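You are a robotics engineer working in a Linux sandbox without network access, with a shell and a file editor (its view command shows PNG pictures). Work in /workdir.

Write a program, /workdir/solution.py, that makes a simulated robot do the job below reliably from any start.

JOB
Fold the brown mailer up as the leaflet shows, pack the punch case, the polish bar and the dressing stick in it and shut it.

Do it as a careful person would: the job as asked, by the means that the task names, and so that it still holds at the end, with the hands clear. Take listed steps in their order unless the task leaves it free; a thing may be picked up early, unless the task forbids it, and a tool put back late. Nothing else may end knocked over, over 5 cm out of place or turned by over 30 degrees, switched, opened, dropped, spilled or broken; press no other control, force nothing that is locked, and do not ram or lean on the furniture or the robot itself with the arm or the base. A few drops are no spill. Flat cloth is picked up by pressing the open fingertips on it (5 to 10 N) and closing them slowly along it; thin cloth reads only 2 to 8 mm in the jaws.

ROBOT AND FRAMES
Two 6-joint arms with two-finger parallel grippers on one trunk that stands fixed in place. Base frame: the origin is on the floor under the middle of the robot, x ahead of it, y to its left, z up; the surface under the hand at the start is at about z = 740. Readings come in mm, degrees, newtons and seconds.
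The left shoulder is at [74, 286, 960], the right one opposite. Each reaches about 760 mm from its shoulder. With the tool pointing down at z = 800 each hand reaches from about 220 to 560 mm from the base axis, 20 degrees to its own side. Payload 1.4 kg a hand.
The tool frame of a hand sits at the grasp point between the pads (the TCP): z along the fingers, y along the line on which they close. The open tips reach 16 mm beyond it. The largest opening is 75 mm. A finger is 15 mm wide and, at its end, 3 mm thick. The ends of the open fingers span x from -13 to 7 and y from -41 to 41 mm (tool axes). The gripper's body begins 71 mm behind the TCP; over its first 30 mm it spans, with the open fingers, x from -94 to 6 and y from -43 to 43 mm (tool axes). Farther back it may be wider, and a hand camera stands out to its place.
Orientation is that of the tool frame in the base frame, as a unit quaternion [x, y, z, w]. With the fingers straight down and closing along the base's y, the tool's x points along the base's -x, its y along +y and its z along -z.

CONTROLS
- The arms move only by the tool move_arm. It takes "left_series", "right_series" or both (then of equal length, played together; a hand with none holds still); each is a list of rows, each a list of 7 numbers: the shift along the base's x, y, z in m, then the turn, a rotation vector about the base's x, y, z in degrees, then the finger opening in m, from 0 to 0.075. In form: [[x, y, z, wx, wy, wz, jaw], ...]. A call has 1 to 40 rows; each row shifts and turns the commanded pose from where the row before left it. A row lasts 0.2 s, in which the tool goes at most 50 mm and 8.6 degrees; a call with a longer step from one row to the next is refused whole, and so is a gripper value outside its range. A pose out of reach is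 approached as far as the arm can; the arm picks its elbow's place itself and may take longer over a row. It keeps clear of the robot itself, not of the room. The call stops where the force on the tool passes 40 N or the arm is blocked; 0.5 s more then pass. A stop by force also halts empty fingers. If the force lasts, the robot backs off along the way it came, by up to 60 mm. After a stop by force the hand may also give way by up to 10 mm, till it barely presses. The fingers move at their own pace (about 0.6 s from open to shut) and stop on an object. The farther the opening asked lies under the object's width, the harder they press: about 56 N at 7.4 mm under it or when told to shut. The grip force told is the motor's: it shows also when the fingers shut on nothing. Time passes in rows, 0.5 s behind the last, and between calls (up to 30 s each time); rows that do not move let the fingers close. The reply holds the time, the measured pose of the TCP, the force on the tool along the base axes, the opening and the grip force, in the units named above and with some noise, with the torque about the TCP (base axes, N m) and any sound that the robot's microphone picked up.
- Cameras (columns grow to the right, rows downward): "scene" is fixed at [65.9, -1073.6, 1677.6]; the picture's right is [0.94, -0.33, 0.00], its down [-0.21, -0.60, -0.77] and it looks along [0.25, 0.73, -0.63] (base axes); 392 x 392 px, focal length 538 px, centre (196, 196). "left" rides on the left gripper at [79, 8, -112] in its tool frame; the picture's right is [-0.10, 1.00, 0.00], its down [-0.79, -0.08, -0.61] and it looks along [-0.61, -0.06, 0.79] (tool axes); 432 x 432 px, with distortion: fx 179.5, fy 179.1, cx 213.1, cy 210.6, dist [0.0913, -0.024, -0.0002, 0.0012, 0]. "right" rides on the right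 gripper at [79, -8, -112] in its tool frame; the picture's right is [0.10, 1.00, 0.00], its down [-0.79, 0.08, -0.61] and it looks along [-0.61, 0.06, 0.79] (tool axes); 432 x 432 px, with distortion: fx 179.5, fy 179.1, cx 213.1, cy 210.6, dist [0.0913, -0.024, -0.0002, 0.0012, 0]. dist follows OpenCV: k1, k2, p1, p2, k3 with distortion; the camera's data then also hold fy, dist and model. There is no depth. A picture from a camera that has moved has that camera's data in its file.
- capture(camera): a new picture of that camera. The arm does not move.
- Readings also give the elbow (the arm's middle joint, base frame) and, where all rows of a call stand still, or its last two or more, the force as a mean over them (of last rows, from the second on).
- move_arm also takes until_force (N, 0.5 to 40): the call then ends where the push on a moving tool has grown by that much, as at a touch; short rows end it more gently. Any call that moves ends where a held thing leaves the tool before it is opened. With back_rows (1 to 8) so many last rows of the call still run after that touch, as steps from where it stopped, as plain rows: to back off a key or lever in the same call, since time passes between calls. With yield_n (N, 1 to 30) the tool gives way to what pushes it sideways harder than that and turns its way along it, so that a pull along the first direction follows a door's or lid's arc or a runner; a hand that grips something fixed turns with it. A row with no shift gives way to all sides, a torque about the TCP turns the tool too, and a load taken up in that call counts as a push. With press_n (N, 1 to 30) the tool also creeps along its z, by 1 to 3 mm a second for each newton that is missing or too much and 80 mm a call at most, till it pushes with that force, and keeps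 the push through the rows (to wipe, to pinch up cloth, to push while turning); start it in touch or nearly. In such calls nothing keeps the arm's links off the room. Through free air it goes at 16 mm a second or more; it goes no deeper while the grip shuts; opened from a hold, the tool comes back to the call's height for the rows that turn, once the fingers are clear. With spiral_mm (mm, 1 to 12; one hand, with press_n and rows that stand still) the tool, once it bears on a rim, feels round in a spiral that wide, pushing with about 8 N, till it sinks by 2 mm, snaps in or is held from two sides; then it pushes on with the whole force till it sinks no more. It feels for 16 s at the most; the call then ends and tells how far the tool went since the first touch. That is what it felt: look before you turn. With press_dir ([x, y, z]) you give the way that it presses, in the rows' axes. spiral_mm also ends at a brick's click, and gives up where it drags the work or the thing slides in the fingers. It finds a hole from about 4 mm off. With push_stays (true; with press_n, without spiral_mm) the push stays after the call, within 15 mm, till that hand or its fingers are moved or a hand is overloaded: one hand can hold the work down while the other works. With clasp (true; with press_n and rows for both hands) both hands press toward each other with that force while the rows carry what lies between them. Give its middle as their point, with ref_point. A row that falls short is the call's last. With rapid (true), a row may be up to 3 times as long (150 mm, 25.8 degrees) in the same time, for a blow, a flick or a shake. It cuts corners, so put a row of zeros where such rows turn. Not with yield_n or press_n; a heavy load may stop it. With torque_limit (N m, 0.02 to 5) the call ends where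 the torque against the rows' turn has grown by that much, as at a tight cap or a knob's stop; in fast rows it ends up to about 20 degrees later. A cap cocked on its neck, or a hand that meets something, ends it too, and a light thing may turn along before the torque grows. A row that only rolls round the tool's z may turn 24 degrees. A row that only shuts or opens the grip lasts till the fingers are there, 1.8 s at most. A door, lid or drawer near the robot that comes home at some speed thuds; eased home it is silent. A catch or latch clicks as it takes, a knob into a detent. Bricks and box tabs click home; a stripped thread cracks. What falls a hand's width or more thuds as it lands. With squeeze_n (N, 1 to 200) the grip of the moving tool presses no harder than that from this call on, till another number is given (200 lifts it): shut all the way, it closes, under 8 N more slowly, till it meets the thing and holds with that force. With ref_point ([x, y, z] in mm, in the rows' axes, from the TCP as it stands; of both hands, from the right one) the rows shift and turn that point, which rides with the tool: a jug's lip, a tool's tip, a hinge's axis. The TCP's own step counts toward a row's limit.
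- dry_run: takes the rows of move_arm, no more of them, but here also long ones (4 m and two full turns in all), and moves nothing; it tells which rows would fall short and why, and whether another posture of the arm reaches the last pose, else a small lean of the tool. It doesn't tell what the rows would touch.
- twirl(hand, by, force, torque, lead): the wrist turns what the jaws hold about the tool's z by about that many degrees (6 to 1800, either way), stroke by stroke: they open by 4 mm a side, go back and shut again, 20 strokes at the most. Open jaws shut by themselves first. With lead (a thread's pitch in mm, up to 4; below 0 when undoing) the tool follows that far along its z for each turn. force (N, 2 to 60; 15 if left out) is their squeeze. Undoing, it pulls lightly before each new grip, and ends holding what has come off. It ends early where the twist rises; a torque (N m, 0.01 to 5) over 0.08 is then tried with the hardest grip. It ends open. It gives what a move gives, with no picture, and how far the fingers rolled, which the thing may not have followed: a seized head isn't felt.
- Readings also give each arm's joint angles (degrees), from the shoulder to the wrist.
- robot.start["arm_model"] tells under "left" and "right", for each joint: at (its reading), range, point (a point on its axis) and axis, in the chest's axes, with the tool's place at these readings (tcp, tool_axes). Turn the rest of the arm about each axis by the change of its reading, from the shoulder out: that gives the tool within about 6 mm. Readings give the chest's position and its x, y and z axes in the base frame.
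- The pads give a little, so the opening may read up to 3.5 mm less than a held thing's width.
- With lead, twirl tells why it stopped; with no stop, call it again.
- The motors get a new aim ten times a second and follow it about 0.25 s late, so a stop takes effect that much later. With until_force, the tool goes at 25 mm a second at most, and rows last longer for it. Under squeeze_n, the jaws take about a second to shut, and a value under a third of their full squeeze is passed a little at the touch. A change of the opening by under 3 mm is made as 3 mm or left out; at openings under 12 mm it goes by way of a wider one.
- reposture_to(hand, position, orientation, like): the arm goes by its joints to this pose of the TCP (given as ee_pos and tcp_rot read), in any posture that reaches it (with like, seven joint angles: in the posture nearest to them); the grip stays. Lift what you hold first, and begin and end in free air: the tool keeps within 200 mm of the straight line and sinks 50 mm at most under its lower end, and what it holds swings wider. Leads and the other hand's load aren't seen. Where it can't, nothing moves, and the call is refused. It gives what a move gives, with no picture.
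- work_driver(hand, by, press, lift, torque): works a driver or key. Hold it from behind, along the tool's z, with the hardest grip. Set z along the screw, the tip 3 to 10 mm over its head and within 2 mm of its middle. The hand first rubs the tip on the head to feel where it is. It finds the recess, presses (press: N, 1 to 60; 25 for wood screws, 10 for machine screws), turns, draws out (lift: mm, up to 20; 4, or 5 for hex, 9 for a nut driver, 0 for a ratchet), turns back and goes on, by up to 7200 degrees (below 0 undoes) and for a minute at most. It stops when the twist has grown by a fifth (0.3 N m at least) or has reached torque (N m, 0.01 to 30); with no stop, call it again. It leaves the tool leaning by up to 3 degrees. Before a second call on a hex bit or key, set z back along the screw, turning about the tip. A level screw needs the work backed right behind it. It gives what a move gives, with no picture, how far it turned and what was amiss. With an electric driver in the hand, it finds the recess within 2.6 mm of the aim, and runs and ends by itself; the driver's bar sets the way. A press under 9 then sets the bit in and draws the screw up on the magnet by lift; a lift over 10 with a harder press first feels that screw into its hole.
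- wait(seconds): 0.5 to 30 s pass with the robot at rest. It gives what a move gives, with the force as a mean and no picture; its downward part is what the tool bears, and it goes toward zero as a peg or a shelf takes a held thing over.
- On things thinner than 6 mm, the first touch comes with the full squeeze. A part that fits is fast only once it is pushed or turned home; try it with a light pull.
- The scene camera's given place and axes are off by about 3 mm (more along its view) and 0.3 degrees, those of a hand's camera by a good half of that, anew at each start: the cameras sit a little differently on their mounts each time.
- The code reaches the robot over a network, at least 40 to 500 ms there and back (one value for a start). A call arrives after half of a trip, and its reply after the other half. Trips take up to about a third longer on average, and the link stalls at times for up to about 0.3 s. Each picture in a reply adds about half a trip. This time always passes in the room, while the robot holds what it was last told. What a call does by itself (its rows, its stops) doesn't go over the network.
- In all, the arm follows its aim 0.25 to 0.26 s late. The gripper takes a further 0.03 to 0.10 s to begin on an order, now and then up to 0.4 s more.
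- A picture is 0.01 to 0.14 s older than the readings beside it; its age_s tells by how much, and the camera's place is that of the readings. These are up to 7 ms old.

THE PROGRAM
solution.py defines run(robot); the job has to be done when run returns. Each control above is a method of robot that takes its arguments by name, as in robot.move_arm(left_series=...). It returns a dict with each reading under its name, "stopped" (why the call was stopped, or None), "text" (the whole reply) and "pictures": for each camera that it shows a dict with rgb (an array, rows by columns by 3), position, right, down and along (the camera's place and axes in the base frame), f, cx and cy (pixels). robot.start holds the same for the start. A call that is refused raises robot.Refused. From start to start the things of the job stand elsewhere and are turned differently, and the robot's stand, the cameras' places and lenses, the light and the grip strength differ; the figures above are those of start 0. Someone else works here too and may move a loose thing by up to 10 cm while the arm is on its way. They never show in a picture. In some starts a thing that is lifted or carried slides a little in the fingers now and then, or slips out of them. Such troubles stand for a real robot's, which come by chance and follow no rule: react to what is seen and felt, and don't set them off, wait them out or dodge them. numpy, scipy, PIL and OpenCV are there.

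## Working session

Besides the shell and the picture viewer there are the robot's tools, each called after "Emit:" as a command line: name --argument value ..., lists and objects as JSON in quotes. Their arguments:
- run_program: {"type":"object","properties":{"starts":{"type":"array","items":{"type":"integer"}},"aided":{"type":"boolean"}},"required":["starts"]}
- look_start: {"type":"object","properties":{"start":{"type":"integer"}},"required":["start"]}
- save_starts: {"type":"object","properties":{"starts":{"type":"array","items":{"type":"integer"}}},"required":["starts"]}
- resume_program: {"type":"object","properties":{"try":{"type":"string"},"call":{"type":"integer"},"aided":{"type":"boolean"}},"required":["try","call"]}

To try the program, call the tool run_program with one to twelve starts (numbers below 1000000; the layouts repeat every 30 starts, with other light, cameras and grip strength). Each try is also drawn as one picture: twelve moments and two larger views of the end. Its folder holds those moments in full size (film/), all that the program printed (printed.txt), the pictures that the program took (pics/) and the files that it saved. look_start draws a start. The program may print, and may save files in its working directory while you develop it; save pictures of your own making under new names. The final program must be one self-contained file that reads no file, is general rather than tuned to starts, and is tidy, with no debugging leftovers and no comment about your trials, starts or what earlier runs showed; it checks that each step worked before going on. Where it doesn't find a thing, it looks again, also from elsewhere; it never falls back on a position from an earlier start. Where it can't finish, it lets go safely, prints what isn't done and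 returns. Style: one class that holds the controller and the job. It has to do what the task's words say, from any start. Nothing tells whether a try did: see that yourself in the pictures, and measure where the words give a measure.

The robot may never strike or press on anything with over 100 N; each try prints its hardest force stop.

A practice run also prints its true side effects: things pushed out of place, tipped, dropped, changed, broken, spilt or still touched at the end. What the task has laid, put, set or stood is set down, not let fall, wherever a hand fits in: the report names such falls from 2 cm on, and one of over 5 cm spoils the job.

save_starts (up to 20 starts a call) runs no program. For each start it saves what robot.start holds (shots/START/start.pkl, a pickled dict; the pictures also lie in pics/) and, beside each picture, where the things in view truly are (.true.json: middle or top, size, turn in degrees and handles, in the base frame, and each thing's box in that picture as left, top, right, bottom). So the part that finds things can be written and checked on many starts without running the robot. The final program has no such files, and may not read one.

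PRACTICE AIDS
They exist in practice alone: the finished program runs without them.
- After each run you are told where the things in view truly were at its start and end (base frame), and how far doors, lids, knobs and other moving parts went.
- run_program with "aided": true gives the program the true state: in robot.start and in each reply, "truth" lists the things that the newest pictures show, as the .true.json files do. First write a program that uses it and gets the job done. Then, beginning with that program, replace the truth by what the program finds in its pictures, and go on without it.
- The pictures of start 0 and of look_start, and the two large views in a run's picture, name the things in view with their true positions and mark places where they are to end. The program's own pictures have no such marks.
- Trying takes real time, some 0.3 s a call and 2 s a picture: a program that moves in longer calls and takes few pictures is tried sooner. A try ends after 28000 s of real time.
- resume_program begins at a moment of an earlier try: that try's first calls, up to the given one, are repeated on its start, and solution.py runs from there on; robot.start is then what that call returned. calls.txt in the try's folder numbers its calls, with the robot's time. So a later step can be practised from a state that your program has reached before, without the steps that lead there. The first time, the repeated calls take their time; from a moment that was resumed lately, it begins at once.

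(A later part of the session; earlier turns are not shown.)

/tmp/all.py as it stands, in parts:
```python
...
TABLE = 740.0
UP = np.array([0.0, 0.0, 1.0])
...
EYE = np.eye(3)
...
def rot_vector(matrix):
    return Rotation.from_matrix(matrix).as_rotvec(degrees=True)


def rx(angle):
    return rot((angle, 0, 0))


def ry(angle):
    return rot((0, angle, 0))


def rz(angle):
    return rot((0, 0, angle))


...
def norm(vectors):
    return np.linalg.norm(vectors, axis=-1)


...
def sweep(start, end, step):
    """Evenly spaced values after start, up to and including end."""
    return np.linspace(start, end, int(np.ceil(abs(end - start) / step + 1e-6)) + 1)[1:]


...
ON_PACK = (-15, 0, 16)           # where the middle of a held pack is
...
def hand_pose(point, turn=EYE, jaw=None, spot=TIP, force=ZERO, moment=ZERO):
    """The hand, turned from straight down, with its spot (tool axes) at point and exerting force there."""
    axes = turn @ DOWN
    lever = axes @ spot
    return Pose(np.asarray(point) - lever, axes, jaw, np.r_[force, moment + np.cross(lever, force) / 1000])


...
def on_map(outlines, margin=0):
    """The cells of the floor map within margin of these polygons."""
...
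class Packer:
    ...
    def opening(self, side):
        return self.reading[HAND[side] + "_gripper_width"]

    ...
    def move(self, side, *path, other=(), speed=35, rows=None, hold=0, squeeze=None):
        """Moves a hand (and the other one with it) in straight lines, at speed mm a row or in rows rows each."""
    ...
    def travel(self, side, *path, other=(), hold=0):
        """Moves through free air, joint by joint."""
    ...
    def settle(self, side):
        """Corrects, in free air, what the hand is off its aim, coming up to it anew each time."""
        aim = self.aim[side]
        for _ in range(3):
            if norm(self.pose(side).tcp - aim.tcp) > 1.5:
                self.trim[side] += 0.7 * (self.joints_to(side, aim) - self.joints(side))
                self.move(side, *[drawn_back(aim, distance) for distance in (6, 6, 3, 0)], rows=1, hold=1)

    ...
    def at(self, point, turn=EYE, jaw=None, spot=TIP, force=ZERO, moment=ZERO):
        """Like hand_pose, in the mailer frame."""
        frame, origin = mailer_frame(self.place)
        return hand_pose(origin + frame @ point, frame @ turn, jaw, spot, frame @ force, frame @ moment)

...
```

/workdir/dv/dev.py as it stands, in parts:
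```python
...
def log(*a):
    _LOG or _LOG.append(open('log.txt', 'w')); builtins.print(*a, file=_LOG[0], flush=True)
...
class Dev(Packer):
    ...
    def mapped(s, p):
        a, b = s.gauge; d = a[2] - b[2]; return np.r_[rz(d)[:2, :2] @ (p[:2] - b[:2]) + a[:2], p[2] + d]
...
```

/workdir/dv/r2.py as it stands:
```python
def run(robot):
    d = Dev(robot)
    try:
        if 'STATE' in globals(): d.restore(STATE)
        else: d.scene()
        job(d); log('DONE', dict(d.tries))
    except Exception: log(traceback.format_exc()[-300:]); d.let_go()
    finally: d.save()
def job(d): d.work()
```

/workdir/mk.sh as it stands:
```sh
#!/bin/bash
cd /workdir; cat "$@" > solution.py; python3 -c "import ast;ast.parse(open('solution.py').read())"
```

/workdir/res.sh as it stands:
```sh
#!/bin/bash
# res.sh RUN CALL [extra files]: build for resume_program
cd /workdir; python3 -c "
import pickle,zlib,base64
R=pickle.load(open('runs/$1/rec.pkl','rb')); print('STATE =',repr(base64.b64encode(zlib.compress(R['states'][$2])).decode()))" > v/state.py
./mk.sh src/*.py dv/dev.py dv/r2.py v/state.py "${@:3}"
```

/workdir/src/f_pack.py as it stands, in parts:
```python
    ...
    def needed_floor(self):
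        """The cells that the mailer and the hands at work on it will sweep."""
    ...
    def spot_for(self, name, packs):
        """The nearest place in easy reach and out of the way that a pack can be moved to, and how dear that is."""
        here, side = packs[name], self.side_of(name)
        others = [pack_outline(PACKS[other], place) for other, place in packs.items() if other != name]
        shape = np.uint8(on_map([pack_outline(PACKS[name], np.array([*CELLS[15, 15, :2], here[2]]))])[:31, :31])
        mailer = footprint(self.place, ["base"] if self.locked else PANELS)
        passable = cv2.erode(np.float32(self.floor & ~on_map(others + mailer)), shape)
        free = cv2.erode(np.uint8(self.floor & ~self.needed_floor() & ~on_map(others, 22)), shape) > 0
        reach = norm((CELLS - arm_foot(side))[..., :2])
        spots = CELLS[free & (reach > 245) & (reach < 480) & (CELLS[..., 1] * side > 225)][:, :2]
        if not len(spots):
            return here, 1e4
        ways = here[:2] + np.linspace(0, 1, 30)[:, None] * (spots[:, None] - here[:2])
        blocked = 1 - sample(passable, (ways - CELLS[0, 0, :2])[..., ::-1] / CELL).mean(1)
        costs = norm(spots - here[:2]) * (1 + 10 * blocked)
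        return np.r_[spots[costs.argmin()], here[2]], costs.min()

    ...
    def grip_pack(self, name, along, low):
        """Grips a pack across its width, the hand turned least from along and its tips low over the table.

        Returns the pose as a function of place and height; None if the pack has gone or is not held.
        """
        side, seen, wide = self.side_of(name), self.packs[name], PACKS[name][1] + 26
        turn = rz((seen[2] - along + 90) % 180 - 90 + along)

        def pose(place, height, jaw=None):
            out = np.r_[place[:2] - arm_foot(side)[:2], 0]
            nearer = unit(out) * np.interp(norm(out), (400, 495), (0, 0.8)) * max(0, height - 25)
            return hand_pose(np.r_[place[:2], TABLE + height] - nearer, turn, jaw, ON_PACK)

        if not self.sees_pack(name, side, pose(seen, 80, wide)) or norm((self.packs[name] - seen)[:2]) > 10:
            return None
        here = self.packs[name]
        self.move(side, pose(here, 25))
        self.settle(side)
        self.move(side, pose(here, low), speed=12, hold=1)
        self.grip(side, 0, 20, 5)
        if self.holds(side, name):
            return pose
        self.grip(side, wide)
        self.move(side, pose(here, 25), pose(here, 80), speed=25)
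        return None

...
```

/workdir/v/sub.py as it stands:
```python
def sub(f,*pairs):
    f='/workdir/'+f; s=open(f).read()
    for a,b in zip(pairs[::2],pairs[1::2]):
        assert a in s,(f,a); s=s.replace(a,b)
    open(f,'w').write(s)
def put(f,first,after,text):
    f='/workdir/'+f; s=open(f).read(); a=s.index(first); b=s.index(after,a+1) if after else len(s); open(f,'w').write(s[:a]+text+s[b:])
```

View /tmp/fl.png

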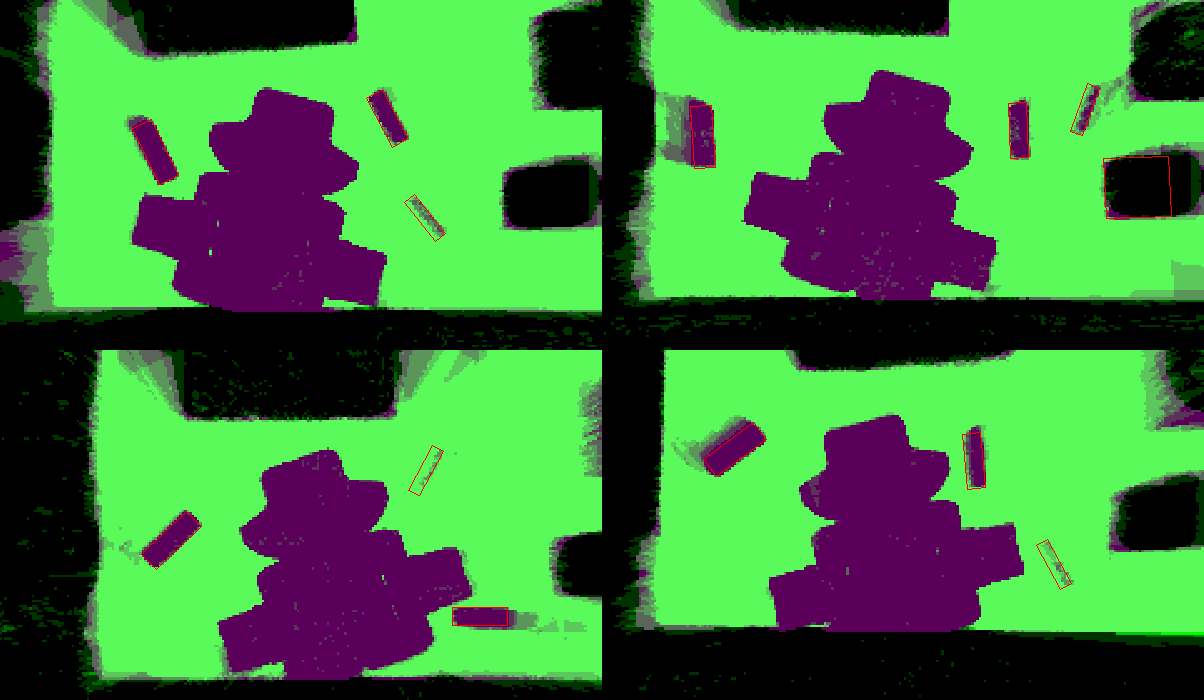

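```bash
cd /workdir && cat > /tmp/e4.py <<'EOF'
exec(open('/workdir/v/sub.py').read())
sub('src/f_pack.py',
'''        free = cv2.erode(np.uint8(self.floor & ~self.needed_floor() & ~on_map(others, 22)), shape) > 0
''','''        inside = cv2.erode(np.uint8(self.floor), np.ones((7, 7))) > 0
        free = cv2.erode(np.uint8(inside & ~self.needed_floor() & ~on_map(others, 22)), shape) > 0
''',
'''        turn = rz((seen[2] - along + 90) % 180 - 90 + along)
''','''        along += (seen[2] - along + 90) % 180 - 90
''',
'''            return hand_pose(np.r_[place[:2], TABLE + height] - nearer, turn, jaw, ON_PACK)
''','''            turn = rz(along + (place[2] - along + 90) % 180 - 90)
            return hand_pose(np.r_[place[:2], TABLE + height] - nearer, turn, jaw, ON_PACK)
''',
'norm((self.packs[name] - seen)[:2]) > 10','norm((self.packs[name] - seen)[:2]) > 20')
EOF
python3 /tmp/e4.py; grep "pinch:96[789]" runs/108_start53/moves.txt | cut -c1-110 | tail -12; for s in 48 49 50 51 52; do echo $s; grep -A8 "raise_back:1078" runs/108_start$s/moves.txt | grep "pinch:96[789]" | cut -c1-110; done
```

```text
215 pinch:967 r at[100 -125 -2] e[-1.2 -0.4 -2.8] r[-1 -1 -1] F[-5 0 22] j69.0/0
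216 pinch:968 r at[96 -125 4] e[-2.3 -1. -4.8] r[0 1 0] F[8 1 20] j57.7/12
217 pinch:969 r at[81 -125 27] e[-6.2 0.1 -12.5] r[0 3 1] F[4 1 10] j43.2/0
234 pinch:967 r at[100 -125 -2] e[1. -0.1 -2.7] r[-1 -1 -1] F[-3 1 21] j69.5/0
235 pinch:968 r at[96 -125 4] e[-2.1 -0.2 -4.5] r[0 0 0] F[8 0 19] j58.2/11
236 pinch:969 r at[81 -125 27] e[-4.2 0.4 -11.7] r[0 2 1] F[4 2 9] j43.9/0
252 pinch:967 r at[100 -125 -2] e[0.9 0.4 -2.4] r[-1 -1 0] F[-6 1 22] j69.2/0
253 pinch:968 r at[96 -125 4] e[-4.1 0.3 -5.8] r[0 1 0] F[7 2 20] j53.8/0
254 pinch:969 r at[81 -125 27] e[-2.5 0.7 -10.8] r[0 2 1] F[4 1 10] j46.5/0
288 pinch:967 r at[100 -125 -2] e[-0.1 0.6 -2.9] r[0 -1 -1] F[-5 0 21] j69.5/0
289 pinch:968 r at[96 -125 4] e[-2.8 0.5 -4.7] r[0 1 0] F[8 1 18] j58.2/11
290 pinch:969 r at[81 -125 27] e[-4.8 1. -12.4] r[1 3 1] F[5 1 11] j43.7/0
48
253 pinch:967 l at[100 125 -2] e[0.3 -0.8 -0.9] r[1 0 0] F[-3 -2 22] j68.9/0
254 pinch:968 l at[96 125 4] e[-8. 0.5 -5.3] r[0 2 0] F[3 -2 20] j43.9/0
255 pinch:969 l at[81 125 27] e[-3.4 0.1 -10.2] r[0 3 0] F[4 -1 12] j43.4/0
270 pinch:967 l at[100 125 -2] e[1. -1.3 -1. ] r[1 -1 0] F[-2 -1 24] j69.4/0
271 pinch:968 l at[96 125 4] e[-2.9 -0.7 -2.9] r[0 1 0] F[7 0 20] j59.3/16
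272 pinch:969 l at[81 125 27] e[-2.3 0.9 0.8] r[0 0 1] F[-2 -1 19] j59.3/14
49
174 pinch:967 l at[100 125 -2] e[0.5 -0.9 2.5] r[1 -1 1] F[-10 0 23] j69.2/0
175 pinch:968 l at[96 125 4] e[0.9 1.6 0.9] r[0 0 1] F[7 0 21] j58.5/12
176 pinch:969 l at[81 125 27] e[0.1 3.4 5.6] r[1 -1 1] F[-3 0 20] j58.4/13
50
226 pinch:967 r at[100 -125 -2] e[0.1 2.1 0.1] r[0 0 -1] F[-5 0 22] j68.9/0
227 pinch:968 r at[96 -125 4] e[-1.3 1.2 -2.2] r[1 1 0] F[7 1 21] j58.1/13
228 pinch:969 r at[81 -125 27] e[-1.6 0.9 1.7] r[0 0 0] F[-2 1 18] j57.8/13
51
211 pinch:967 r at[100 -125 -2] e[0.2 0.6 -0.3] r[-1 -1 -1] F[-5 -1 23] j69.4/0
212 pinch:968 r at[96 -125 4] e[-0.9 0.2 -2.3] r[1 0 -1] F[8 0 20] j58.6/11
213 pinch:969 r at[81 -125 27] e[-0.9 0. 0.8] r[1 0 0] F[0 -1 18] j58.6/11
52
201 pinch:967 l at[100 125 -2] e[-1.1 0.7 -0.7] r[1 0 1] F[-2 -2 22] j69.2/0
202 pinch:968 l at[96 125 4] e[-1.9 1.9 -2.6] r[0 1 1] F[6 0 21] j60.0/11
203 pinch:969 l at[81 125 27] e[-1.8 3. -0.4] r[0 0 1] F[-2 -1 18] j60.0/10
```

```bash
cd /workdir && cat > v/j3.py <<'EOF'
def tpinch(self, side, hinge, azimuth, length, tilt, inset, l0, sq=12, wait=4, step=0.5, pr=22, dr=4.5, gap=8, edge=0, lf=2.5):
        inward, shut = rz(azimuth)[:, 0], length - inset - 1.5
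        point, wide = np.array([*hinge, 0]) - inset * inward, min(75, shut + gap)
        def pose(height, lean, jaw=None, span=wide, press=0, draw=0, lift=0):
            back = tilt + max(0, tilt) * max(0, lean - 10) / 15
            turn = rz(azimuth) @ ry(lean) @ rx(side * back) @ rz(90 * side)
            spot = ({1: 7, 0: -1, -1: -9}[np.sign(tilt)], -side * span / 2, 16)
            return self.at(point + height * UP, turn, jaw, spot, draw * inward - press * UP,
                           np.cross(turn[:, 1] * side * span, lift * UP) / 1000)
        def pinching(lean):
            return pose(0, lean, shut - 17, shut, np.interp(lean, (15, 45), (pr, 15)),
                        np.interp(lean, (15, 35), (dr, 0)), np.interp(lean, (0, 7), (0, lf)))
        def st():
            p=self.pose(side); back=rz(-self.place[2]); return (back@rot_vector(p.axes@pose(0,0).axes.T))[1]
        self.move(side, pose(30, l0, wide))
        self.move(side, pose(8, l0), speed=15)
        self.settle(side)
        self.move(side, pose(0, l0), pose(0, l0, None, wide, pr), speed=4, hold=1)
        out=[f'L{-st():.1f}']
        self.move(side, *map(pinching, [l0] * wait), rows=1, squeeze=sq)
        out.append(f'C{-st():.1f}/{self.opening(side):.1f}')
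        self.move(side, *map(pinching, [*sweep(l0, 1, step), 2, 4, 7]), rows=1)
        for l in (7,9,12):
            if l>7: self.move(side,pinching(l))
            a=self.robot.angles
            if self.opening(side)<55 or a['back']<3: out.append('X'); break
            out.append(f"{a['back']+st():.1f}")
        log('T',l0,sq,wait,step,pr,dr,tilt,gap,*out,f"{self.opening(side):.1f}",self.place.astype(int))
        self.move(side, pose(0, 2, 69, 69,3), hold=2, squeeze=200); self.move(side, pose(20, 0),hold=1)
def job(d):
    side=d.lead
    d.travel(side, d.at((-20, 117 * side, 140), EYE, 75), d.at((90, 117 * side, 90), rz(-90 * side)))
    off=d.place-d.mapped(d.robot.place); log('off',off)
    for rep in range(2):
        for tilt,k in ((-3,dict(l0=-2.2)),(-3,dict(l0=-4)),(-3,dict(l0=-5.5)),(-3,dict(l0=-7)),(-3,dict(l0=-4,dr=2)),(-3,dict(l0=-4,pr=14,sq=9,dr=3)),(-3,dict(l0=-4,wait=8)),(4,dict(l0=-4)),(0,dict(l0=-4))):
            d.place=d.mapped(d.robot.place)+off
            tpinch(d,side,(59,(117 if tilt<0 else 133 if tilt>0 else 125)*side),180,69.5,tilt,6,**k)
EOF
./res.sh 108_start53 192 v/j3.py
```

```text
(no output)
```

Emit:
resume_program --try "runs/108_start53" --call 192 --aided true

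```text
start 53: the program ran to its end; ended at 592 s after 152 calls; force stops 0; side effects: none; picture: runs/109_start53/film.png
truly, at the start (base frame, mm): brown mailer middle [328.0, 20.0, 741.0], turned -76.0 degrees; punch case middle [575.0, 348.0, 748.0], turned -52.0 degrees; brown mailer inside top [332.0, 21.0, 743.0], turned -76.0 degrees; polish bar middle [562.0, -131.0, 748.0], turned 6.0 degrees; dressing stick middle [358.0, -294.0, 748.0], turned -150.0 degrees; brown mailer right outer wall middle [360.0, -111.0, 741.0], turned to -0.0 degrees (shut 90.0, open 0.0); brown mailer right front ear middle [265.0, -120.0, 741.0], turned to -0.0 degrees (shut 90.0, open 0.0); brown mailer left outer wall middle [296.0, 152.0, 741.0], turned to -0.0 degrees (shut 90.0, open 0.0); brown mailer right wall top middle [369.0, -150.0, 741.0], turned to 0.0 degrees (shut 90.0, open 0.0); brown mailer right inner wall middle [378.0, -188.0, 741.0], turned to 0.0 degrees (shut 90.0, open 0.0); brown mailer left wall top middle [287.0, 190.0, 741.0], turned to 0.0 degrees (shut 90.0, open 0.0); brown mailer left back ear middle [391.0, 160.0, 741.0], turned to 0.0 degrees (shut 90.0, open 0.0); brown mailer left front ear middle [208.0, 116.0, 741.0], turned to -0.0 degrees (shut 90.0, open 0.0); brown mailer back wall middle [421.0, 43.0, 741.0], turned to -0.0 degrees (shut 90.0, open 0.0); brown mailer left inner wall middle [278.0, 228.0, 741.0], turned to 0.0 degrees (shut 90.0, open 0.0); brown mailer front wall middle [235.0, -2.0, 741.0], turned to -0.0 degrees (shut 90.0, open 0.0)
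truly, at the end (base frame, mm): brown mailer middle [320.0, -37.0, 742.0], turned -87.0 degrees; punch case middle [541.0, 346.0, 748.0], turned -51.0 degrees; brown mailer inside top [324.0, -37.0, 743.0], turned -87.0 degrees; polish bar middle [548.0, -312.0, 748.0], turned -10.0 degrees; dressing stick middle [359.0, -360.0, 748.0], turned -150.0 degrees; brown mailer right back ear middle [420.0, -153.0, 742.0], turned to -0.0 degrees (shut 90.0, open 0.0); brown mailer right lid wing middle [515.0, -141.0, 742.0], turned to 0.9 degrees (shut 90.0, open 0.0); brown mailer right outer wall middle [327.0, -172.0, 742.0], turned to 0.1 degrees (shut 90.0, open 0.0); brown mailer right wall top middle [329.0, -212.0, 742.0], turned to 0.0 degrees (shut 90.0, open 0.0); brown mailer back wall middle [415.0, -32.0, 742.0], turned to 0.0 degrees (shut 90.0, open 0.0); brown mailer right inner wall middle [332.0, -251.0, 742.0], turned to 0.0 degrees (shut 90.0, open 0.0); brown mailer lid middle [509.0, -27.0, 742.0], turned to -0.0 degrees (shut 90.0, open 0.0); brown mailer right front ear middle [257.0, -162.0, 775.0], turned to -0.9 degrees (shut 90.0, open 0.0); brown mailer front wall middle [250.0, -41.0, 776.0], turned to 72.6 degrees (shut 90.0, open 0.0); brown mailer left inner wall middle [308.0, 176.0, 742.0], turned to 0.1 degrees (shut 90.0, open 0.0); brown mailer tuck flap middle [599.0, -22.0, 742.0], turned to 0.0 degrees (shut 90.0, open 0.0)
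truly, parts that move: brown mailer right outer wall turns from 90 (shut) to 0 (open) degrees: -0 at the start, -0 to 0.4 on the way, 0.1 at the end; brown mailer right front ear turns from 90 (shut) to 0 (open) degrees: -0 at the start, -2.2 to -0 on the way, -0.9 at the end; brown mailer left outer wall turns from 90 (shut) to 0 (open) degrees: -0 at the start, -0 to 0.1 on the way, 0.1 at the end; brown mailer right wall top turns from 90 (shut) to 0 (open) degrees: 0 at the start, -0.1 to 0.1 on the way, 0 at the end; brown mailer right inner wall turns from 90 (shut) to 0 (open) degrees: 0 at the start, 0 to 0.1 on the way, 0 at the end; brown mailer left wall top turns from 90 (shut) to 0 (open) degrees: 0 at the start, -0.1 to 0 on the way, -0.1 at the end; brown mailer left back ear turns from 90 (shut) to 0 (open) degrees: 0 at the start, 0 to 0.2 on the way, 0.2 at the end; brown mailer left front ear turns from 90 (shut) to 0 (open) degrees: -0 at the start, -2.2 to -0 on the way, -1.2 at the end
```

```bash
cd /workdir && grep "^T\|^off\|Error" runs/109*/log.txt
```

```text
off [0.9 0.2 0.5]
T -2.2 12 4 0.5 22 4.5 -3 8 L-2.3 C-2.8/63.7 3.5 3.4 3.6 63.7 [359 -43   5]
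T -4 12 4 0.5 22 4.5 -3 8 L-3.9 C-3.2/57.7 3.0 X 45.8 [359 -43   5]
T -5.5 12 4 0.5 22 4.5 -3 8 L-5.3 C-3.6/52.9 X 44.6 [356 -44   5]
T -7 12 4 0.5 22 4.5 -3 8 L-6.5 C-4.5/51.8 X 45.1 [352 -44   5]
T -4 12 4 0.5 22 2 -3 8 L-3.7 C-2.6/58.2 X 55.4 [344 -43   3]
T -4 9 4 0.5 14 3 -3 8 L-3.7 C-2.8/56.1 X 46.7 [344 -43   3]
T -4 12 8 0.5 22 4.5 -3 8 L-3.7 C-3.0/57.0 X 47.1 [342 -43   3]
T -4 12 4 0.5 22 4.5 4 8 L-3.8 C-3.5/56.8 X 43.7 [340 -44   3]
T -4 12 4 0.5 22 4.5 0 8 L-3.5 C-3.0/62.1 3.7 3.6 3.7 62.1 [338 -44   3]
T -2.2 12 4 0.5 22 4.5 -3 8 L-2.2 C-2.7/60.5 3.3 3.3 2.8 60.3 [338 -44   4]
T -4 12 4 0.5 22 4.5 -3 8 L-3.6 C-3.3/54.7 X 43.7 [336 -44   4]
T -5.5 12 4 0.5 22 4.5 -3 8 L-5.0 C-3.4/54.5 X 46.2 [333 -45   3]
T -7 12 4 0.5 22 4.5 -3 8 L-6.4 C-3.7/47.4 X 43.7 [331 -44   3]
T -4 12 4 0.5 22 2 -3 8 L-3.9 C-2.7/56.8 X 43.7 [327 -43   2]
T -4 9 4 0.5 14 3 -3 8 L-3.9 C-2.9/53.1 X 45.1 [326 -43   2]
T -4 12 8 0.5 22 4.5 -3 8 L-3.2 C-3.0/57.0 X 44.4 [324 -43   2]
T -4 12 4 0.5 22 4.5 4 8 L-4.2 C-3.2/59.1 X 46.9 [322 -43   2]
T -4 12 4 0.5 22 4.5 0 8 L-3.7 C-3.1/57.3 X 47.4 [319 -43   2]
```

```bash
cd /workdir && grep "^T" runs/107*/log.txt | head -8; cat > v/j3.py <<'EOF'
def tpinch(self, side, name, sched, sq=12, pr=22, dr=4.5, gap=8, lf=2.5, extra=0, tilt=-3, inset=6):
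        hinge, azimuth, length = (59, 117 * side), 180, 69.5
        inward, shut = rz(azimuth)[:, 0], length - inset - 1.5
        point, wide = np.array([*hinge, 0]) - inset * inward, min(75, shut + gap)
        def pose(height, lean, jaw=None, span=wide, press=0, draw=0, lift=0):
            turn = rz(azimuth) @ ry(lean) @ rx(side * tilt) @ rz(90 * side)
            spot = (-9, -side * span / 2, 16)
            return self.at(point + height * UP, turn, jaw, spot, draw * inward - press * UP,
                           np.cross(turn[:, 1] * side * span, lift * UP) / 1000)
        def pinching(lean, over=17):
            return pose(0, lean, shut - over, shut - min(over, 0), pr + extra * np.interp(lean, (-2, 2), (1, 0)),
                        dr * (over > 0), np.interp(lean, (0, 7), (0, lf)))
        def st():
            p=self.pose(side); back=rz(-self.place[2]); return (back@rot_vector(p.axes@pose(0,0).axes.T))[1]
        l0 = sched[0][0]
        self.move(side, pose(30, l0, wide))
        self.move(side, pose(8, l0), speed=15)
        self.settle(side)
        self.move(side, pose(0, l0), pose(0, l0, None, wide, pr + extra), speed=4, hold=1)
        out=[f'L{-st():.1f}']
        self.move(side, *[pinching(*s) for s in sched], *map(pinching, [*sweep(sched[-1][0], 1, 0.5), 2, 4, 7]), rows=1, squeeze=sq)
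        for l in (7,9,12):
            if l>7: self.move(side,pinching(l),squeeze=max(sq,12))
            a=self.robot.angles
            if self.opening(side)<52 or a['back']<3: out.append('X'); break
            out.append(f"{a['back']+st():.1f}/{self.opening(side):.0f}")
        log('T',name,*out,f"{self.opening(side):.0f}")
        self.move(side, pose(0, 2, 69, 69,3), hold=2, squeeze=200); self.move(side, pose(20, 0),hold=1)
def job(d):
    side=d.lead
    d.travel(side, d.at((-20, 117 * side, 140), EYE, 75), d.at((90, 117 * side, 90), rz(-90 * side)))
    off=d.place-d.mapped(d.robot.place); log('off',off)
    B=[(-4.5,-2)]*3+[(-4,-2),(-3.5,1),(-3.5,1),(-3,1),(-2.5,4),(-2.5,4),(-2,4),(-1.5,7),(-1,7),(-.5,10)]
    B2=[(-4,-2)]*3+[(-3.6,1),(-3.2,1),(-2.8,4),(-2.4,4),(-2,7),(-1.6,7),(-1.2,10)]
    for rep in range(3):
        for name,sched,k in (('B',B,{}),('B2',B2,{}),('m3',[(-3,17)]*4,{}),('D',[(-3.4,17)]*4,dict(extra=6)),('E',[(-3.6,17)]*3,dict(sq=7)),('E2',[(-3,17)]*6,dict(sq=7))):
            d.place=d.mapped(d.robot.place)+off
            tpinch(d,side,name,sched,**k)
EOF
./res.sh 108_start53 192 v/j3.py
```

```text
T -2.2 12 4 0.5 22 4.5 -3 2.6 2.5 1.7 1.7 64.5 [355  44  -5]
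T -4 12 4 0.5 22 4.5 -3 3.3 3.2 3.2 3.2 64.5 [353  47  -6]
T -5.5 12 4 0.5 22 4.5 -3 3.2 3.2 3.2 3.2 64.5 [352  49  -7]
T -4 17 4 0.5 22 4.5 -3 3.0 3.0 3.1 3.1 64.5 [354  51  -7]
T -4 12 4 1 22 4.5 -3 2.9 2.9 2.9 2.9 64.5 [354  55  -8]
T -4 12 4 0.5 22 4.5 4 4.1 4.0 4.1 4.1 64.5 [354  57  -9]
T -4 12 4 0.5 22 4.5 0 3.4 3.5 3.4 3.4 64.7 [355  59  -9]
T -2.2 12 4 0.5 22 4.5 -3 3.2 3.2 3.2 3.2 64.7 [356  61  -9]
```

Emit:
resume_program --try "runs/108_start53" --call 192 --aided true

```text
start 53: the program ran to its end; ended at 578 s after 138 calls; force stops 0; side effects: none; picture: runs/110_start53/film.png
truly, at the start (base frame, mm): brown mailer middle [328.0, 20.0, 741.0], turned -76.0 degrees; punch case middle [575.0, 348.0, 748.0], turned -52.0 degrees; brown mailer inside top [332.0, 21.0, 743.0], turned -76.0 degrees; polish bar middle [562.0, -131.0, 748.0], turned 6.0 degrees; dressing stick middle [358.0, -294.0, 748.0], turned -150.0 degrees; brown mailer right outer wall middle [360.0, -111.0, 741.0], turned to -0.0 degrees (shut 90.0, open 0.0); brown mailer right front ear middle [265.0, -120.0, 741.0], turned to -0.0 degrees (shut 90.0, open 0.0); brown mailer left outer wall middle [296.0, 152.0, 741.0], turned to -0.0 degrees (shut 90.0, open 0.0); brown mailer right wall top middle [369.0, -150.0, 741.0], turned to 0.0 degrees (shut 90.0, open 0.0); brown mailer right inner wall middle [378.0, -188.0, 741.0], turned to 0.0 degrees (shut 90.0, open 0.0); brown mailer left wall top middle [287.0, 190.0, 741.0], turned to 0.0 degrees (shut 90.0, open 0.0); brown mailer left back ear middle [391.0, 160.0, 741.0], turned to 0.0 degrees (shut 90.0, open 0.0); brown mailer left front ear middle [208.0, 116.0, 741.0], turned to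 -0.0 degrees (shut 90.0, open 0.0); brown mailer back wall middle [421.0, 43.0, 741.0], turned to -0.0 degrees (shut 90.0, open 0.0); brown mailer left inner wall middle [278.0, 228.0, 741.0], turned to 0.0 degrees (shut 90.0, open 0.0); brown mailer front wall middle [235.0, -2.0, 741.0], turned to -0.0 degrees (shut 90.0, open 0.0)
truly, at the end (base frame, mm): brown mailer middle [332.0, -46.0, 742.0], turned -80.0 degrees; punch case middle [541.0, 346.0, 748.0], turned -51.0 degrees; brown mailer inside top [336.0, -45.0, 743.0], turned -80.0 degrees; polish bar middle [548.0, -312.0, 748.0], turned -10.0 degrees; dressing stick middle [359.0, -360.0, 748.0], turned -150.0 degrees; brown mailer right back ear middle [446.0, -149.0, 741.0], turned to -0.0 degrees (shut 90.0, open 0.0); brown mailer right lid wing middle [538.0, -125.0, 742.0], turned to 1.2 degrees (shut 90.0, open 0.0); brown mailer right outer wall middle [355.0, -179.0, 742.0], turned to 0.1 degrees (shut 90.0, open 0.0); brown mailer right wall top middle [362.0, -218.0, 742.0], turned to -0.1 degrees (shut 90.0, open 0.0); brown mailer back wall middle [426.0, -29.0, 741.0], turned to 0.0 degrees (shut 90.0, open 0.0); brown mailer right inner wall middle [369.0, -256.0, 742.0], turned to 0.0 degrees (shut 90.0, open 0.0); brown mailer lid middle [518.0, -12.0, 742.0], turned to 0.0 degrees (shut 90.0, open 0.0); brown mailer right front ear middle [284.0, -177.0, 775.0], turned to -0.9 degrees (shut 90.0, open 0.0); brown mailer front wall middle [263.0, -58.0, 776.0], turned to 72.6 degrees (shut 90.0, open 0.0); brown mailer tuck flap middle [607.0, 3.0, 742.0], turned to 0.1 degrees (shut 90.0, open 0.0); brown mailer left inner wall middle [294.0, 165.0, 742.0], turned to 0.1 degrees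 (shut 90.0, open 0.0)
truly, parts that move: brown mailer right outer wall turns from 90 (shut) to 0 (open) degrees: -0 at the start, -0 to 0.2 on the way, 0.1 at the end; brown mailer right front ear turns from 90 (shut) to 0 (open) degrees: -0 at the start, -1.2 to -0 on the way, -0.9 at the end; brown mailer left outer wall turns from 90 (shut) to 0 (open) degrees: -0 at the start, -0 to 0.1 on the way, 0.1 at the end; brown mailer right wall top turns from 90 (shut) to 0 (open) degrees: 0 at the start, -0.1 to 0 on the way, -0.1 at the end; brown mailer right inner wall turns from 90 (shut) to 0 (open) degrees: 0 at the start, 0 to 0 on the way, 0 at the end; brown mailer left wall top turns from 90 (shut) to 0 (open) degrees: 0 at the start, -0.1 to 0 on the way, -0.1 at the end; brown mailer left back ear turns from 90 (shut) to 0 (open) degrees: 0 at the start, 0 to 0.2 on the way, 0.2 at the end; brown mailer left front ear turns from 90 (shut) to 0 (open) degrees: -0 at the start, -1.2 to -0 on the way, -1.2 at the end
```

```bash
cd /workdir && ./res.sh 108_start48 249 v/j3.py
```

```text
(no output)
```

Emit:
resume_program --try "runs/108_start48" --call 249 --aided true

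```text
start 48: the program ran to its end; ended at 759 s after 148 calls; force stops 0; side effects: none; picture: runs/111_start48/film.png
truly, at the start (base frame, mm): brown mailer middle [293.0, 83.0, 741.0], turned -104.0 degrees; punch case middle [486.0, 291.0, 748.0], turned -154.0 degrees; brown mailer inside top [296.0, 82.0, 743.0], turned -104.0 degrees; polish bar middle [556.0, -172.0, 748.0], turned -152.0 degrees; dressing stick middle [358.0, -248.0, 748.0], turned -141.0 degrees; brown mailer right back ear middle [354.0, -58.0, 741.0], turned to 0.0 degrees (shut 90.0, open 0.0); brown mailer right inner wall middle [240.0, -124.0, 741.0], turned to 0.0 degrees (shut 90.0, open 0.0); brown mailer right lid wing middle [448.0, -75.0, 741.0], turned to 0.0 degrees (shut 90.0, open 0.0); brown mailer right wall top middle [249.0, -86.0, 741.0], turned to 0.0 degrees (shut 90.0, open 0.0); brown mailer right outer wall middle [259.0, -48.0, 741.0], turned to -0.0 degrees (shut 90.0, open 0.0); brown mailer left outer wall middle [326.0, 214.0, 741.0], turned to -0.0 degrees (shut 90.0, open 0.0); brown mailer left front ear middle [231.0, 224.0, 741.0], turned to -0.0 degrees (shut 90.0, open 0.0); brown mailer left wall top middle [336.0, 252.0, 741.0], turned to 0.0 degrees (shut 90.0, open 0.0); brown mailer front wall middle [200.0, 107.0, 741.0], turned to -0.0 degrees (shut 90.0, open 0.0); brown mailer left back ear middle [414.0, 177.0, 741.0], turned to 0.0 degrees (shut 90.0, open 0.0); brown mailer back wall middle [385.0, 59.0, 741.0], turned to -0.0 degrees (shut 90.0, open 0.0)
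truly, at the end (base frame, mm): brown mailer middle [341.0, 62.0, 742.0], turned -106.0 degrees; punch case middle [548.0, 351.0, 748.0], turned -154.0 degrees; brown mailer inside top [345.0, 61.0, 744.0], turned -106.0 degrees; polish bar middle [546.0, -334.0, 748.0], turned -165.0 degrees; dressing stick middle [364.0, -373.0, 763.0], turned -141.0 degrees; brown mailer left back ear middle [465.0, 153.0, 742.0], turned to -0.0 degrees (shut 90.0, open 0.0); brown mailer left lid wing middle [555.0, 119.0, 742.0], turned to 1.4 degrees (shut 90.0, open 0.0); brown mailer left outer wall middle [379.0, 192.0, 742.0], turned to 0.3 degrees (shut 90.0, open 0.0); brown mailer left wall top middle [390.0, 230.0, 743.0], turned to -0.1 degrees (shut 90.0, open 0.0); brown mailer back wall middle [433.0, 36.0, 742.0], turned to 1.0 degrees (shut 90.0, open 0.0); brown mailer left inner wall middle [400.0, 268.0, 743.0], turned to 0.1 degrees (shut 90.0, open 0.0); brown mailer lid middle [523.0, 10.0, 742.0], turned to -0.1 degrees (shut 90.0, open 0.0); brown mailer left front ear middle [312.0, 197.0, 778.0], turned to -1.2 degrees (shut 90.0, open 0.0); brown mailer front wall middle [279.0, 80.0, 779.0], turned to 80.4 degrees (shut 90.0, open 0.0); brown mailer tuck flap middle [610.0, -15.0, 742.0], turned to -0.5 degrees (shut 90.0, open 0.0); brown mailer right inner wall middle [282.0, -144.0, 742.0], turned to 0.0 degrees (shut 90.0, open 0.0)
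truly, parts that move: brown mailer right back ear turns from 90 (shut) to 0 (open) degrees: 0 at the start, 0 to 0.1 on the way, 0 at the end; brown mailer right inner wall turns from 90 (shut) to 0 (open) degrees: 0 at the start, 0 to 0.1 on the way, 0 at the end; brown mailer right lid wing turns from 90 (shut) to 0 (open) degrees: 0 at the start, 0 to 0.5 on the way, 0.5 at the end; brown mailer right wall top turns from 90 (shut) to 0 (open) degrees: 0 at the start, -0.1 to 0 on the way, -0.1 at the end; brown mailer right outer wall turns from 90 (shut) to 0 (open) degrees: -0 at the start, -0 to 0.2 on the way, 0 at the end; brown mailer left outer wall turns from 90 (shut) to 0 (open) degrees: -0 at the start, -0 to 0.6 on the way, 0.3 at the end; brown mailer left front ear turns from 90 (shut) to 0 (open) degrees: -0 at the start, -12.9 to -0 on the way, -1.2 at the end; brown mailer left wall top turns from 90 (shut) to 0 (open) degrees: 0 at the start, -0.1 to 0 on the way, -0.1 at the end
```

```bash
cd /workdir && for r in 110 111; do grep "^T\|^off\|Error" runs/$r*/log.txt | sort; done
```

```text
T B L-4.0 2.7/59 2.7/59 X 47
T B L-4.7 X 45
T B L-4.8 X 46
T B2 L-3.6 3.1/59 3.0/59 X 56
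T B2 L-3.6 X 46
T B2 L-4.1 X 46
T D L-2.9 3.4/60 3.4/60 3.5/60 60
T D L-2.9 X 45
T D L-3.0 3.4/61 3.3/61 X 44
T E L-3.0 X 56
T E L-3.3 X 46
T E L-3.8 X 45
T E2 L-2.8 X 58
T E2 L-3.0 X 59
T E2 L-3.2 X 47
T m3 L-2.5 3.3/60 X 47
T m3 L-3.1 3.3/60 X 46
T m3 L-3.1 3.6/61 3.5/61 3.5/61 61
off [0.9 0.2 0.5]
T B L-4.0 3.1/60 3.2/60 3.2/60 60
T B L-4.2 X 46
T B L-4.8 3.5/60 3.6/60 3.7/60 60
T B2 L-3.4 X 56
T B2 L-3.8 3.7/60 3.7/60 3.7/60 60
T B2 L-3.9 3.7/60 3.7/60 3.7/60 60
T D L-3.0 3.6/61 3.5/61 3.5/61 61
T D L-3.0 3.6/63 3.7/63 3.7/63 63
T D L-3.2 3.7/61 3.6/61 3.8/61 61
T E L-3.2 3.5/58 3.5/58 3.4/58 58
T E L-3.5 3.7/62 3.8/62 3.8/62 62
T E L-3.5 X 45
T E2 L-2.9 3.5/62 3.6/62 3.6/62 62
T E2 L-2.9 3.8/63 3.8/63 4.0/63 63
T E2 L-3.1 3.7/61 3.6/61 3.7/61 61
T m3 L-2.6 3.6/63 3.6/63 3.6/63 63
T m3 L-2.8 3.5/62 3.5/62 3.6/62 62
T m3 L-2.8 3.5/63 3.7/63 3.6/63 63
off [0.3 0.  0.6]
```

```bash
cd /workdir; python3 - <<'EOF'
exec(open('/workdir/v/sub.py').read())
put('v/j3.py',"    for rep in range(3):",None,'''    for rep in range(3):
        for name,sched,k in (('i4',[(-3,17)]*4,dict(inset=4)),('i2',[(-3,17)]*4,dict(inset=2)),('i0.5',[(-3,17)]*4,dict(inset=.5)),('i3sq16',[(-3,17)]*4,dict(inset=3,sq=16)),('i3m4',[(-4,17)]*4,dict(inset=3)),('i3m2',[(-2.2,17)]*4,dict(inset=3)),('i6lf5',[(-3,17)]*4,dict(lf=5))):
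            d.place=d.mapped(d.robot.place)+off
            tpinch(d,side,name,sched,**k)
''')
EOF
./res.sh 108_start53 192 v/j3.py
```

```text
(no output)
```

Emit:
resume_program --try "runs/108_start53" --call 192 --aided true

```text
start 53: the program ran to its end; ended at 649 s after 195 calls; force stops 0; side effects: parcel right back ear is still touched; parcel right side is still touched; picture: runs/112_start53/film.png
truly, at the start (base frame, mm): brown mailer middle [328.0, 20.0, 741.0], turned -76.0 degrees; punch case middle [575.0, 348.0, 748.0], turned -52.0 degrees; brown mailer inside top [332.0, 21.0, 743.0], turned -76.0 degrees; polish bar middle [562.0, -131.0, 748.0], turned 6.0 degrees; dressing stick middle [358.0, -294.0, 748.0], turned -150.0 degrees; brown mailer right outer wall middle [360.0, -111.0, 741.0], turned to -0.0 degrees (shut 90.0, open 0.0); brown mailer right front ear middle [265.0, -120.0, 741.0], turned to -0.0 degrees (shut 90.0, open 0.0); brown mailer left outer wall middle [296.0, 152.0, 741.0], turned to -0.0 degrees (shut 90.0, open 0.0); brown mailer right wall top middle [369.0, -150.0, 741.0], turned to 0.0 degrees (shut 90.0, open 0.0); brown mailer right inner wall middle [378.0, -188.0, 741.0], turned to 0.0 degrees (shut 90.0, open 0.0); brown mailer left wall top middle [287.0, 190.0, 741.0], turned to 0.0 degrees (shut 90.0, open 0.0); brown mailer left back ear middle [391.0, 160.0, 741.0], turned to 0.0 degrees (shut 90.0, open 0.0); brown mailer left front ear middle [208.0, 116.0, 741.0], turned to -0.0 degrees (shut 90.0, open 0.0); brown mailer back wall middle [421.0, 43.0, 741.0], turned to -0.0 degrees (shut 90.0, open 0.0); brown mailer left inner wall middle [278.0, 228.0, 741.0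], turned to 0.0 degrees (shut 90.0, open 0.0); brown mailer front wall middle [235.0, -2.0, 741.0], turned to -0.0 degrees (shut 90.0, open 0.0)
truly, at the end (base frame, mm): brown mailer middle [350.0, -86.0, 756.0], turned -74.0 degrees; punch case middle [541.0, 346.0, 748.0], turned -51.0 degrees; brown mailer inside top [354.0, -85.0, 758.0], turned -74.0 degrees; polish bar middle [548.0, -312.0, 748.0], turned -10.0 degrees; dressing stick middle [362.0, -365.0, 748.0], turned -156.0 degrees; brown mailer right back ear middle [474.0, -176.0, 763.0], turned to 1.7 degrees (shut 90.0, open 0.0); brown mailer right lid wing middle [564.0, -142.0, 763.0], turned to 1.1 degrees (shut 90.0, open 0.0); brown mailer right outer wall middle [388.0, -215.0, 757.0], turned to -0.1 degrees (shut 90.0, open 0.0); brown mailer right wall top middle [399.0, -254.0, 757.0], turned to 0.3 degrees (shut 90.0, open 0.0); brown mailer back wall middle [441.0, -59.0, 761.0], turned to -4.5 degrees (shut 90.0, open 0.0); brown mailer right inner wall middle [411.0, -291.0, 758.0], turned to 0.4 degrees (shut 90.0, open 0.0); brown mailer lid middle [531.0, -32.0, 762.0], turned to 0.0 degrees (shut 90.0, open 0.0); brown mailer right front ear middle [314.0, -223.0, 784.0], turned to -0.9 degrees (shut 90.0, open 0.0); brown mailer front wall middle [279.0, -107.0, 784.0], turned to 70.9 degrees (shut 90.0, open 0.0); brown mailer tuck flap middle [618.0, -7.0, 763.0], turned to 0.4 degrees (shut 90.0, open 0.0); brown mailer left inner wall middle [289.0, 119.0, 754.0], turned to 0.0 degrees (shut 90.0, open 0.0)
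truly, parts that move: brown mailer right outer wall turns from 90 (shut) to 0 (open) degrees: -0 at the start, -0.6 to 1.6 on the way, -0.1 at the end; brown mailer right front ear turns from 90 (shut) to 0 (open) degrees: -0 at the start, -1.2 to -0 on the way, -0.9 at the end; brown mailer left outer wall turns from 90 (shut) to 0 (open) degrees: -0 at the start, -0 to 0.1 on the way, 0.1 at the end; brown mailer right wall top turns from 90 (shut) to 0 (open) degrees: 0 at the start, -0.1 to 5.4 on the way, 0.3 at the end; brown mailer right inner wall turns from 90 (shut) to 0 (open) degrees: 0 at the start, 0 to 4.9 on the way, 0.4 at the end; brown mailer left wall top turns from 90 (shut) to 0 (open) degrees: 0 at the start, -0.1 to 0 on the way, -0.1 at the end; brown mailer left back ear turns from 90 (shut) to 0 (open) degrees: 0 at the start, 0 to 0.2 on the way, 0.2 at the end; brown mailer left front ear turns from 90 (shut) to 0 (open) degrees: -0 at the start, -1.2 to -0 on the way, -1.2 at the end
```

```bash
cd /workdir && for r in 112; do grep "^T\|^off\|Error" runs/$r*/log.txt | sort; done
```

```text
T i0.5 L-2.6 0.9/67 0.8/67 0.6/65 65
T i0.5 L-2.6 2.4/65 2.4/65 2.4/65 65
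T i0.5 L-3.0 2.6/65 2.6/65 2.3/65 65
T i2 L-2.5 2.5/65 2.4/65 2.4/65 65
T i2 L-2.8 2.4/65 2.5/65 2.5/65 65
T i2 L-2.9 3.5/63 3.5/63 3.5/63 63
T i3m2 L-2.2 2.5/65 2.4/65 2.5/65 65
T i3m2 L-2.2 2.6/65 2.5/65 2.6/65 65
T i3m2 L-2.3 2.6/65 2.7/65 1.6/65 65
T i3m4 L-3.6 2.7/65 2.8/65 2.1/65 65
T i3m4 L-3.6 X 50
T i3m4 L-4.1 2.8/65 2.8/65 2.3/65 65
T i3sq16 L-2.3 1.4/66 1.2/66 0.9/66 66
T i3sq16 L-2.5 2.4/65 2.4/65 2.5/65 65
T i3sq16 L-2.9 2.7/65 2.8/65 2.8/65 65
T i4 L-2.8 2.7/65 2.7/65 2.8/65 65
T i4 L-3.2 2.7/65 2.7/65 2.8/65 65
T i4 L-3.4 3.5/59 3.5/59 3.5/59 59
T i6lf5 L-3.1 2.6/65 2.7/65 2.8/65 65
T i6lf5 L-3.3 2.7/65 2.7/65 2.8/65 65
T i6lf5 L-3.3 2.7/65 2.8/65 2.8/65 65
off [0.9 0.2 0.5]
```

```bash
cd /workdir && python3 - <<'EOF'
exec(open('/workdir/v/sub.py').read())
sub('v/j3.py','extra=0, tilt','extra=0, sq2=None, tilt',
"[*sweep(sched[-1][0], 1, 0.5), 2, 4, 7]), rows=1, squeeze=sq)\n","[*sweep(sched[-1][0], 0, 0.5)]), rows=1, squeeze=sq)\n        out.append(f'{self.opening(side):.0f}')\n        self.move(side,*map(pinching,(1,2,4,7)),rows=1,squeeze=sq2 or sq)\n",
"for l in (7,9,12):","for l in (7,13):","self.move(side,pinching(l),squeeze=max(sq,12))","self.move(side,pinching(10),pinching(l),rows=1)",
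"self.move(side, pose(0, 2, 69, 69,3), hold=2, squeeze=200); self.move(side, pose(20, 0),hold=1)","self.move(side, pose(0, 2, None, 62,3), pose(20,0,None,62), hold=1, squeeze=3); self.move(side, pose(20, 0, 70),hold=1,squeeze=200)")
put('v/j3.py',"    for rep in range(3):",None,'''    S=[(-3,17)]*4
    for rep in range(4):
        for name,sched,k in (('p28s15',S,dict(pr=28,sq=15,lf=4)),('p28s12-16',S,dict(pr=28,sq=12,sq2=16,lf=4)),('p22s11-16',S,dict(sq=11,sq2=16,lf=4)),('p29s12-19',S,dict(pr=29,sq=12,sq2=19,lf=5,dr=6)),('p28s12',S,dict(pr=28,lf=4))):
            d.place=d.mapped(d.robot.place)+off
            tpinch(d,side,name,sched,**k)
''')
sub('v/j3.py',"self.move(side, pose(0, 2, None, 62,3), pose(20,0,None,62), hold=1, squeeze=3); self.move(side, pose(20, 0, 70),hold=1,squeeze=200)","self.move(side, pose(0, 2, None, 62,3)); self.move(side, pose(0, 2, 66, 62,0),hold=2,squeeze=200); self.move(side, pose(20, 0),hold=1); log('  tilt',self.robot.tilt)")
EOF
./res.sh 108_start53 192 v/j3.py
```

```text
(no output)
```

Emit:
resume_program --try "runs/108_start53" --call 192 --aided true

```text
start 53: the program ran to its end; ended at 650 s after 202 calls; force stops 0; side effects: none; picture: runs/113_start53/film.png
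truly, at the start (base frame, mm): brown mailer middle [328.0, 20.0, 741.0], turned -76.0 degrees; punch case middle [575.0, 348.0, 748.0], turned -52.0 degrees; brown mailer inside top [332.0, 21.0, 743.0], turned -76.0 degrees; polish bar middle [562.0, -131.0, 748.0], turned 6.0 degrees; dressing stick middle [358.0, -294.0, 748.0], turned -150.0 degrees; brown mailer right outer wall middle [360.0, -111.0, 741.0], turned to -0.0 degrees (shut 90.0, open 0.0); brown mailer right front ear middle [265.0, -120.0, 741.0], turned to -0.0 degrees (shut 90.0, open 0.0); brown mailer left outer wall middle [296.0, 152.0, 741.0], turned to -0.0 degrees (shut 90.0, open 0.0); brown mailer right wall top middle [369.0, -150.0, 741.0], turned to 0.0 degrees (shut 90.0, open 0.0); brown mailer right inner wall middle [378.0, -188.0, 741.0], turned to 0.0 degrees (shut 90.0, open 0.0); brown mailer left wall top middle [287.0, 190.0, 741.0], turned to 0.0 degrees (shut 90.0, open 0.0); brown mailer left back ear middle [391.0, 160.0, 741.0], turned to 0.0 degrees (shut 90.0, open 0.0); brown mailer left front ear middle [208.0, 116.0, 741.0], turned to -0.0 degrees (shut 90.0, open 0.0); brown mailer back wall middle [421.0, 43.0, 741.0], turned to -0.0 degrees (shut 90.0, open 0.0); brown mailer left inner wall middle [278.0, 228.0, 741.0], turned to 0.0 degrees (shut 90.0, open 0.0); brown mailer front wall middle [235.0, -2.0, 741.0], turned to -0.0 degrees (shut 90.0, open 0.0)
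truly, at the end (base frame, mm): brown mailer middle [329.0, -52.0, 743.0], turned -80.0 degrees; punch case middle [541.0, 346.0, 748.0], turned -51.0 degrees; brown mailer inside top [333.0, -51.0, 745.0], turned -80.0 degrees; polish bar middle [548.0, -312.0, 748.0], turned -10.0 degrees; dressing stick middle [359.0, -360.0, 748.0], turned -150.0 degrees; brown mailer right back ear middle [443.0, -154.0, 742.0], turned to 0.0 degrees (shut 90.0, open 0.0); brown mailer right lid wing middle [535.0, -130.0, 742.0], turned to 0.2 degrees (shut 90.0, open 0.0); brown mailer right outer wall middle [353.0, -184.0, 744.0], turned to 0.1 degrees (shut 90.0, open 0.0); brown mailer right wall top middle [360.0, -224.0, 744.0], turned to -0.0 degrees (shut 90.0, open 0.0); brown mailer back wall middle [423.0, -35.0, 742.0], turned to 1.9 degrees (shut 90.0, open 0.0); brown mailer right inner wall middle [367.0, -262.0, 744.0], turned to 0.0 degrees (shut 90.0, open 0.0); brown mailer lid middle [515.0, -18.0, 742.0], turned to -0.0 degrees (shut 90.0, open 0.0); brown mailer right front ear middle [283.0, -183.0, 779.0], turned to -1.0 degrees (shut 90.0, open 0.0); brown mailer front wall middle [262.0, -64.0, 780.0], turned to 73.2 degrees (shut 90.0, open 0.0); brown mailer tuck flap middle [604.0, -2.0, 742.0], turned to 0.3 degrees (shut 90.0, open 0.0); brown mailer left inner wall middle [291.0, 159.0, 743.0], turned to 0.0 degrees (shut 90.0, open 0.0)
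truly, parts that move: brown mailer right outer wall turns from 90 (shut) to 0 (open) degrees: -0 at the start, -0 to 0.4 on the way, 0.1 at the end; brown mailer right front ear turns from 90 (shut) to 0 (open) degrees: -0 at the start, -1.2 to -0 on the way, -1 at the end; brown mailer left outer wall turns from 90 (shut) to 0 (open) degrees: -0 at the start, -0 to 0.1 on the way, 0.1 at the end; brown mailer right wall top turns from 90 (shut) to 0 (open) degrees: 0 at the start, -0.1 to 0 on the way, -0 at the end; brown mailer right inner wall turns from 90 (shut) to 0 (open) degrees: 0 at the start, 0 to 0 on the way, 0 at the end; brown mailer left wall top turns from 90 (shut) to 0 (open) degrees: 0 at the start, -0.1 to 0 on the way, -0.1 at the end; brown mailer left back ear turns from 90 (shut) to 0 (open) degrees: 0 at the start, 0 to 0.2 on the way, 0.2 at the end; brown mailer left front ear turns from 90 (shut) to 0 (open) degrees: -0 at the start, -1.2 to -0 on the way, -1.2 at the end
```

```bash
cd /workdir && for r in 113; do grep "^T\|^off\|Error" runs/$r*/log.txt | sort; grep "  tilt" runs/$r*/log.txt | tr -d '\n'; done
```

```text
T p22s11-16 L-2.7 62 3.4/62 3.6/62 62
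T p22s11-16 L-2.8 64 3.4/64 3.5/64 64
T p22s11-16 L-2.9 63 3.5/63 3.6/63 63
T p22s11-16 L-3.1 60 3.4/60 3.5/60 60
T p28s12 L-2.3 63 3.5/63 3.7/63 63
T p28s12 L-2.5 62 3.6/62 3.7/62 62
T p28s12 L-2.5 64 3.6/64 3.7/64 64
T p28s12 L-2.8 62 3.6/62 3.7/62 62
T p28s12-16 L-2.5 64 3.6/63 3.7/63 63
T p28s12-16 L-2.6 62 3.6/62 3.7/62 62
T p28s12-16 L-2.6 63 3.6/63 3.7/63 63
T p28s12-16 L-2.9 61 3.7/61 3.8/61 61
T p28s15 L-2.3 62 3.6/62 3.6/62 62
T p28s15 L-2.4 64 3.6/64 3.6/64 64
T p28s15 L-2.5 60 3.6/60 3.6/60 60
T p28s15 L-2.9 62 3.7/62 3.7/62 62
T p29s12-19 L-2.2 64 3.7/64 3.8/64 64
T p29s12-19 L-2.5 61 3.8/61 3.8/61 61
T p29s12-19 L-2.6 62 3.7/62 3.8/62 62
T p29s12-19 L-2.6 64 3.7/63 3.8/63 63
off [0.9 0.2 0.5]
  tilt 0  tilt 1  tilt 1  tilt 1  tilt 1  tilt 1  tilt 1  tilt 1  tilt 1  tilt 1  tilt 2  tilt 2  tilt 1  tilt 1  tilt 2  tilt 1  tilt 2  tilt 2  tilt 2  tilt 2
```

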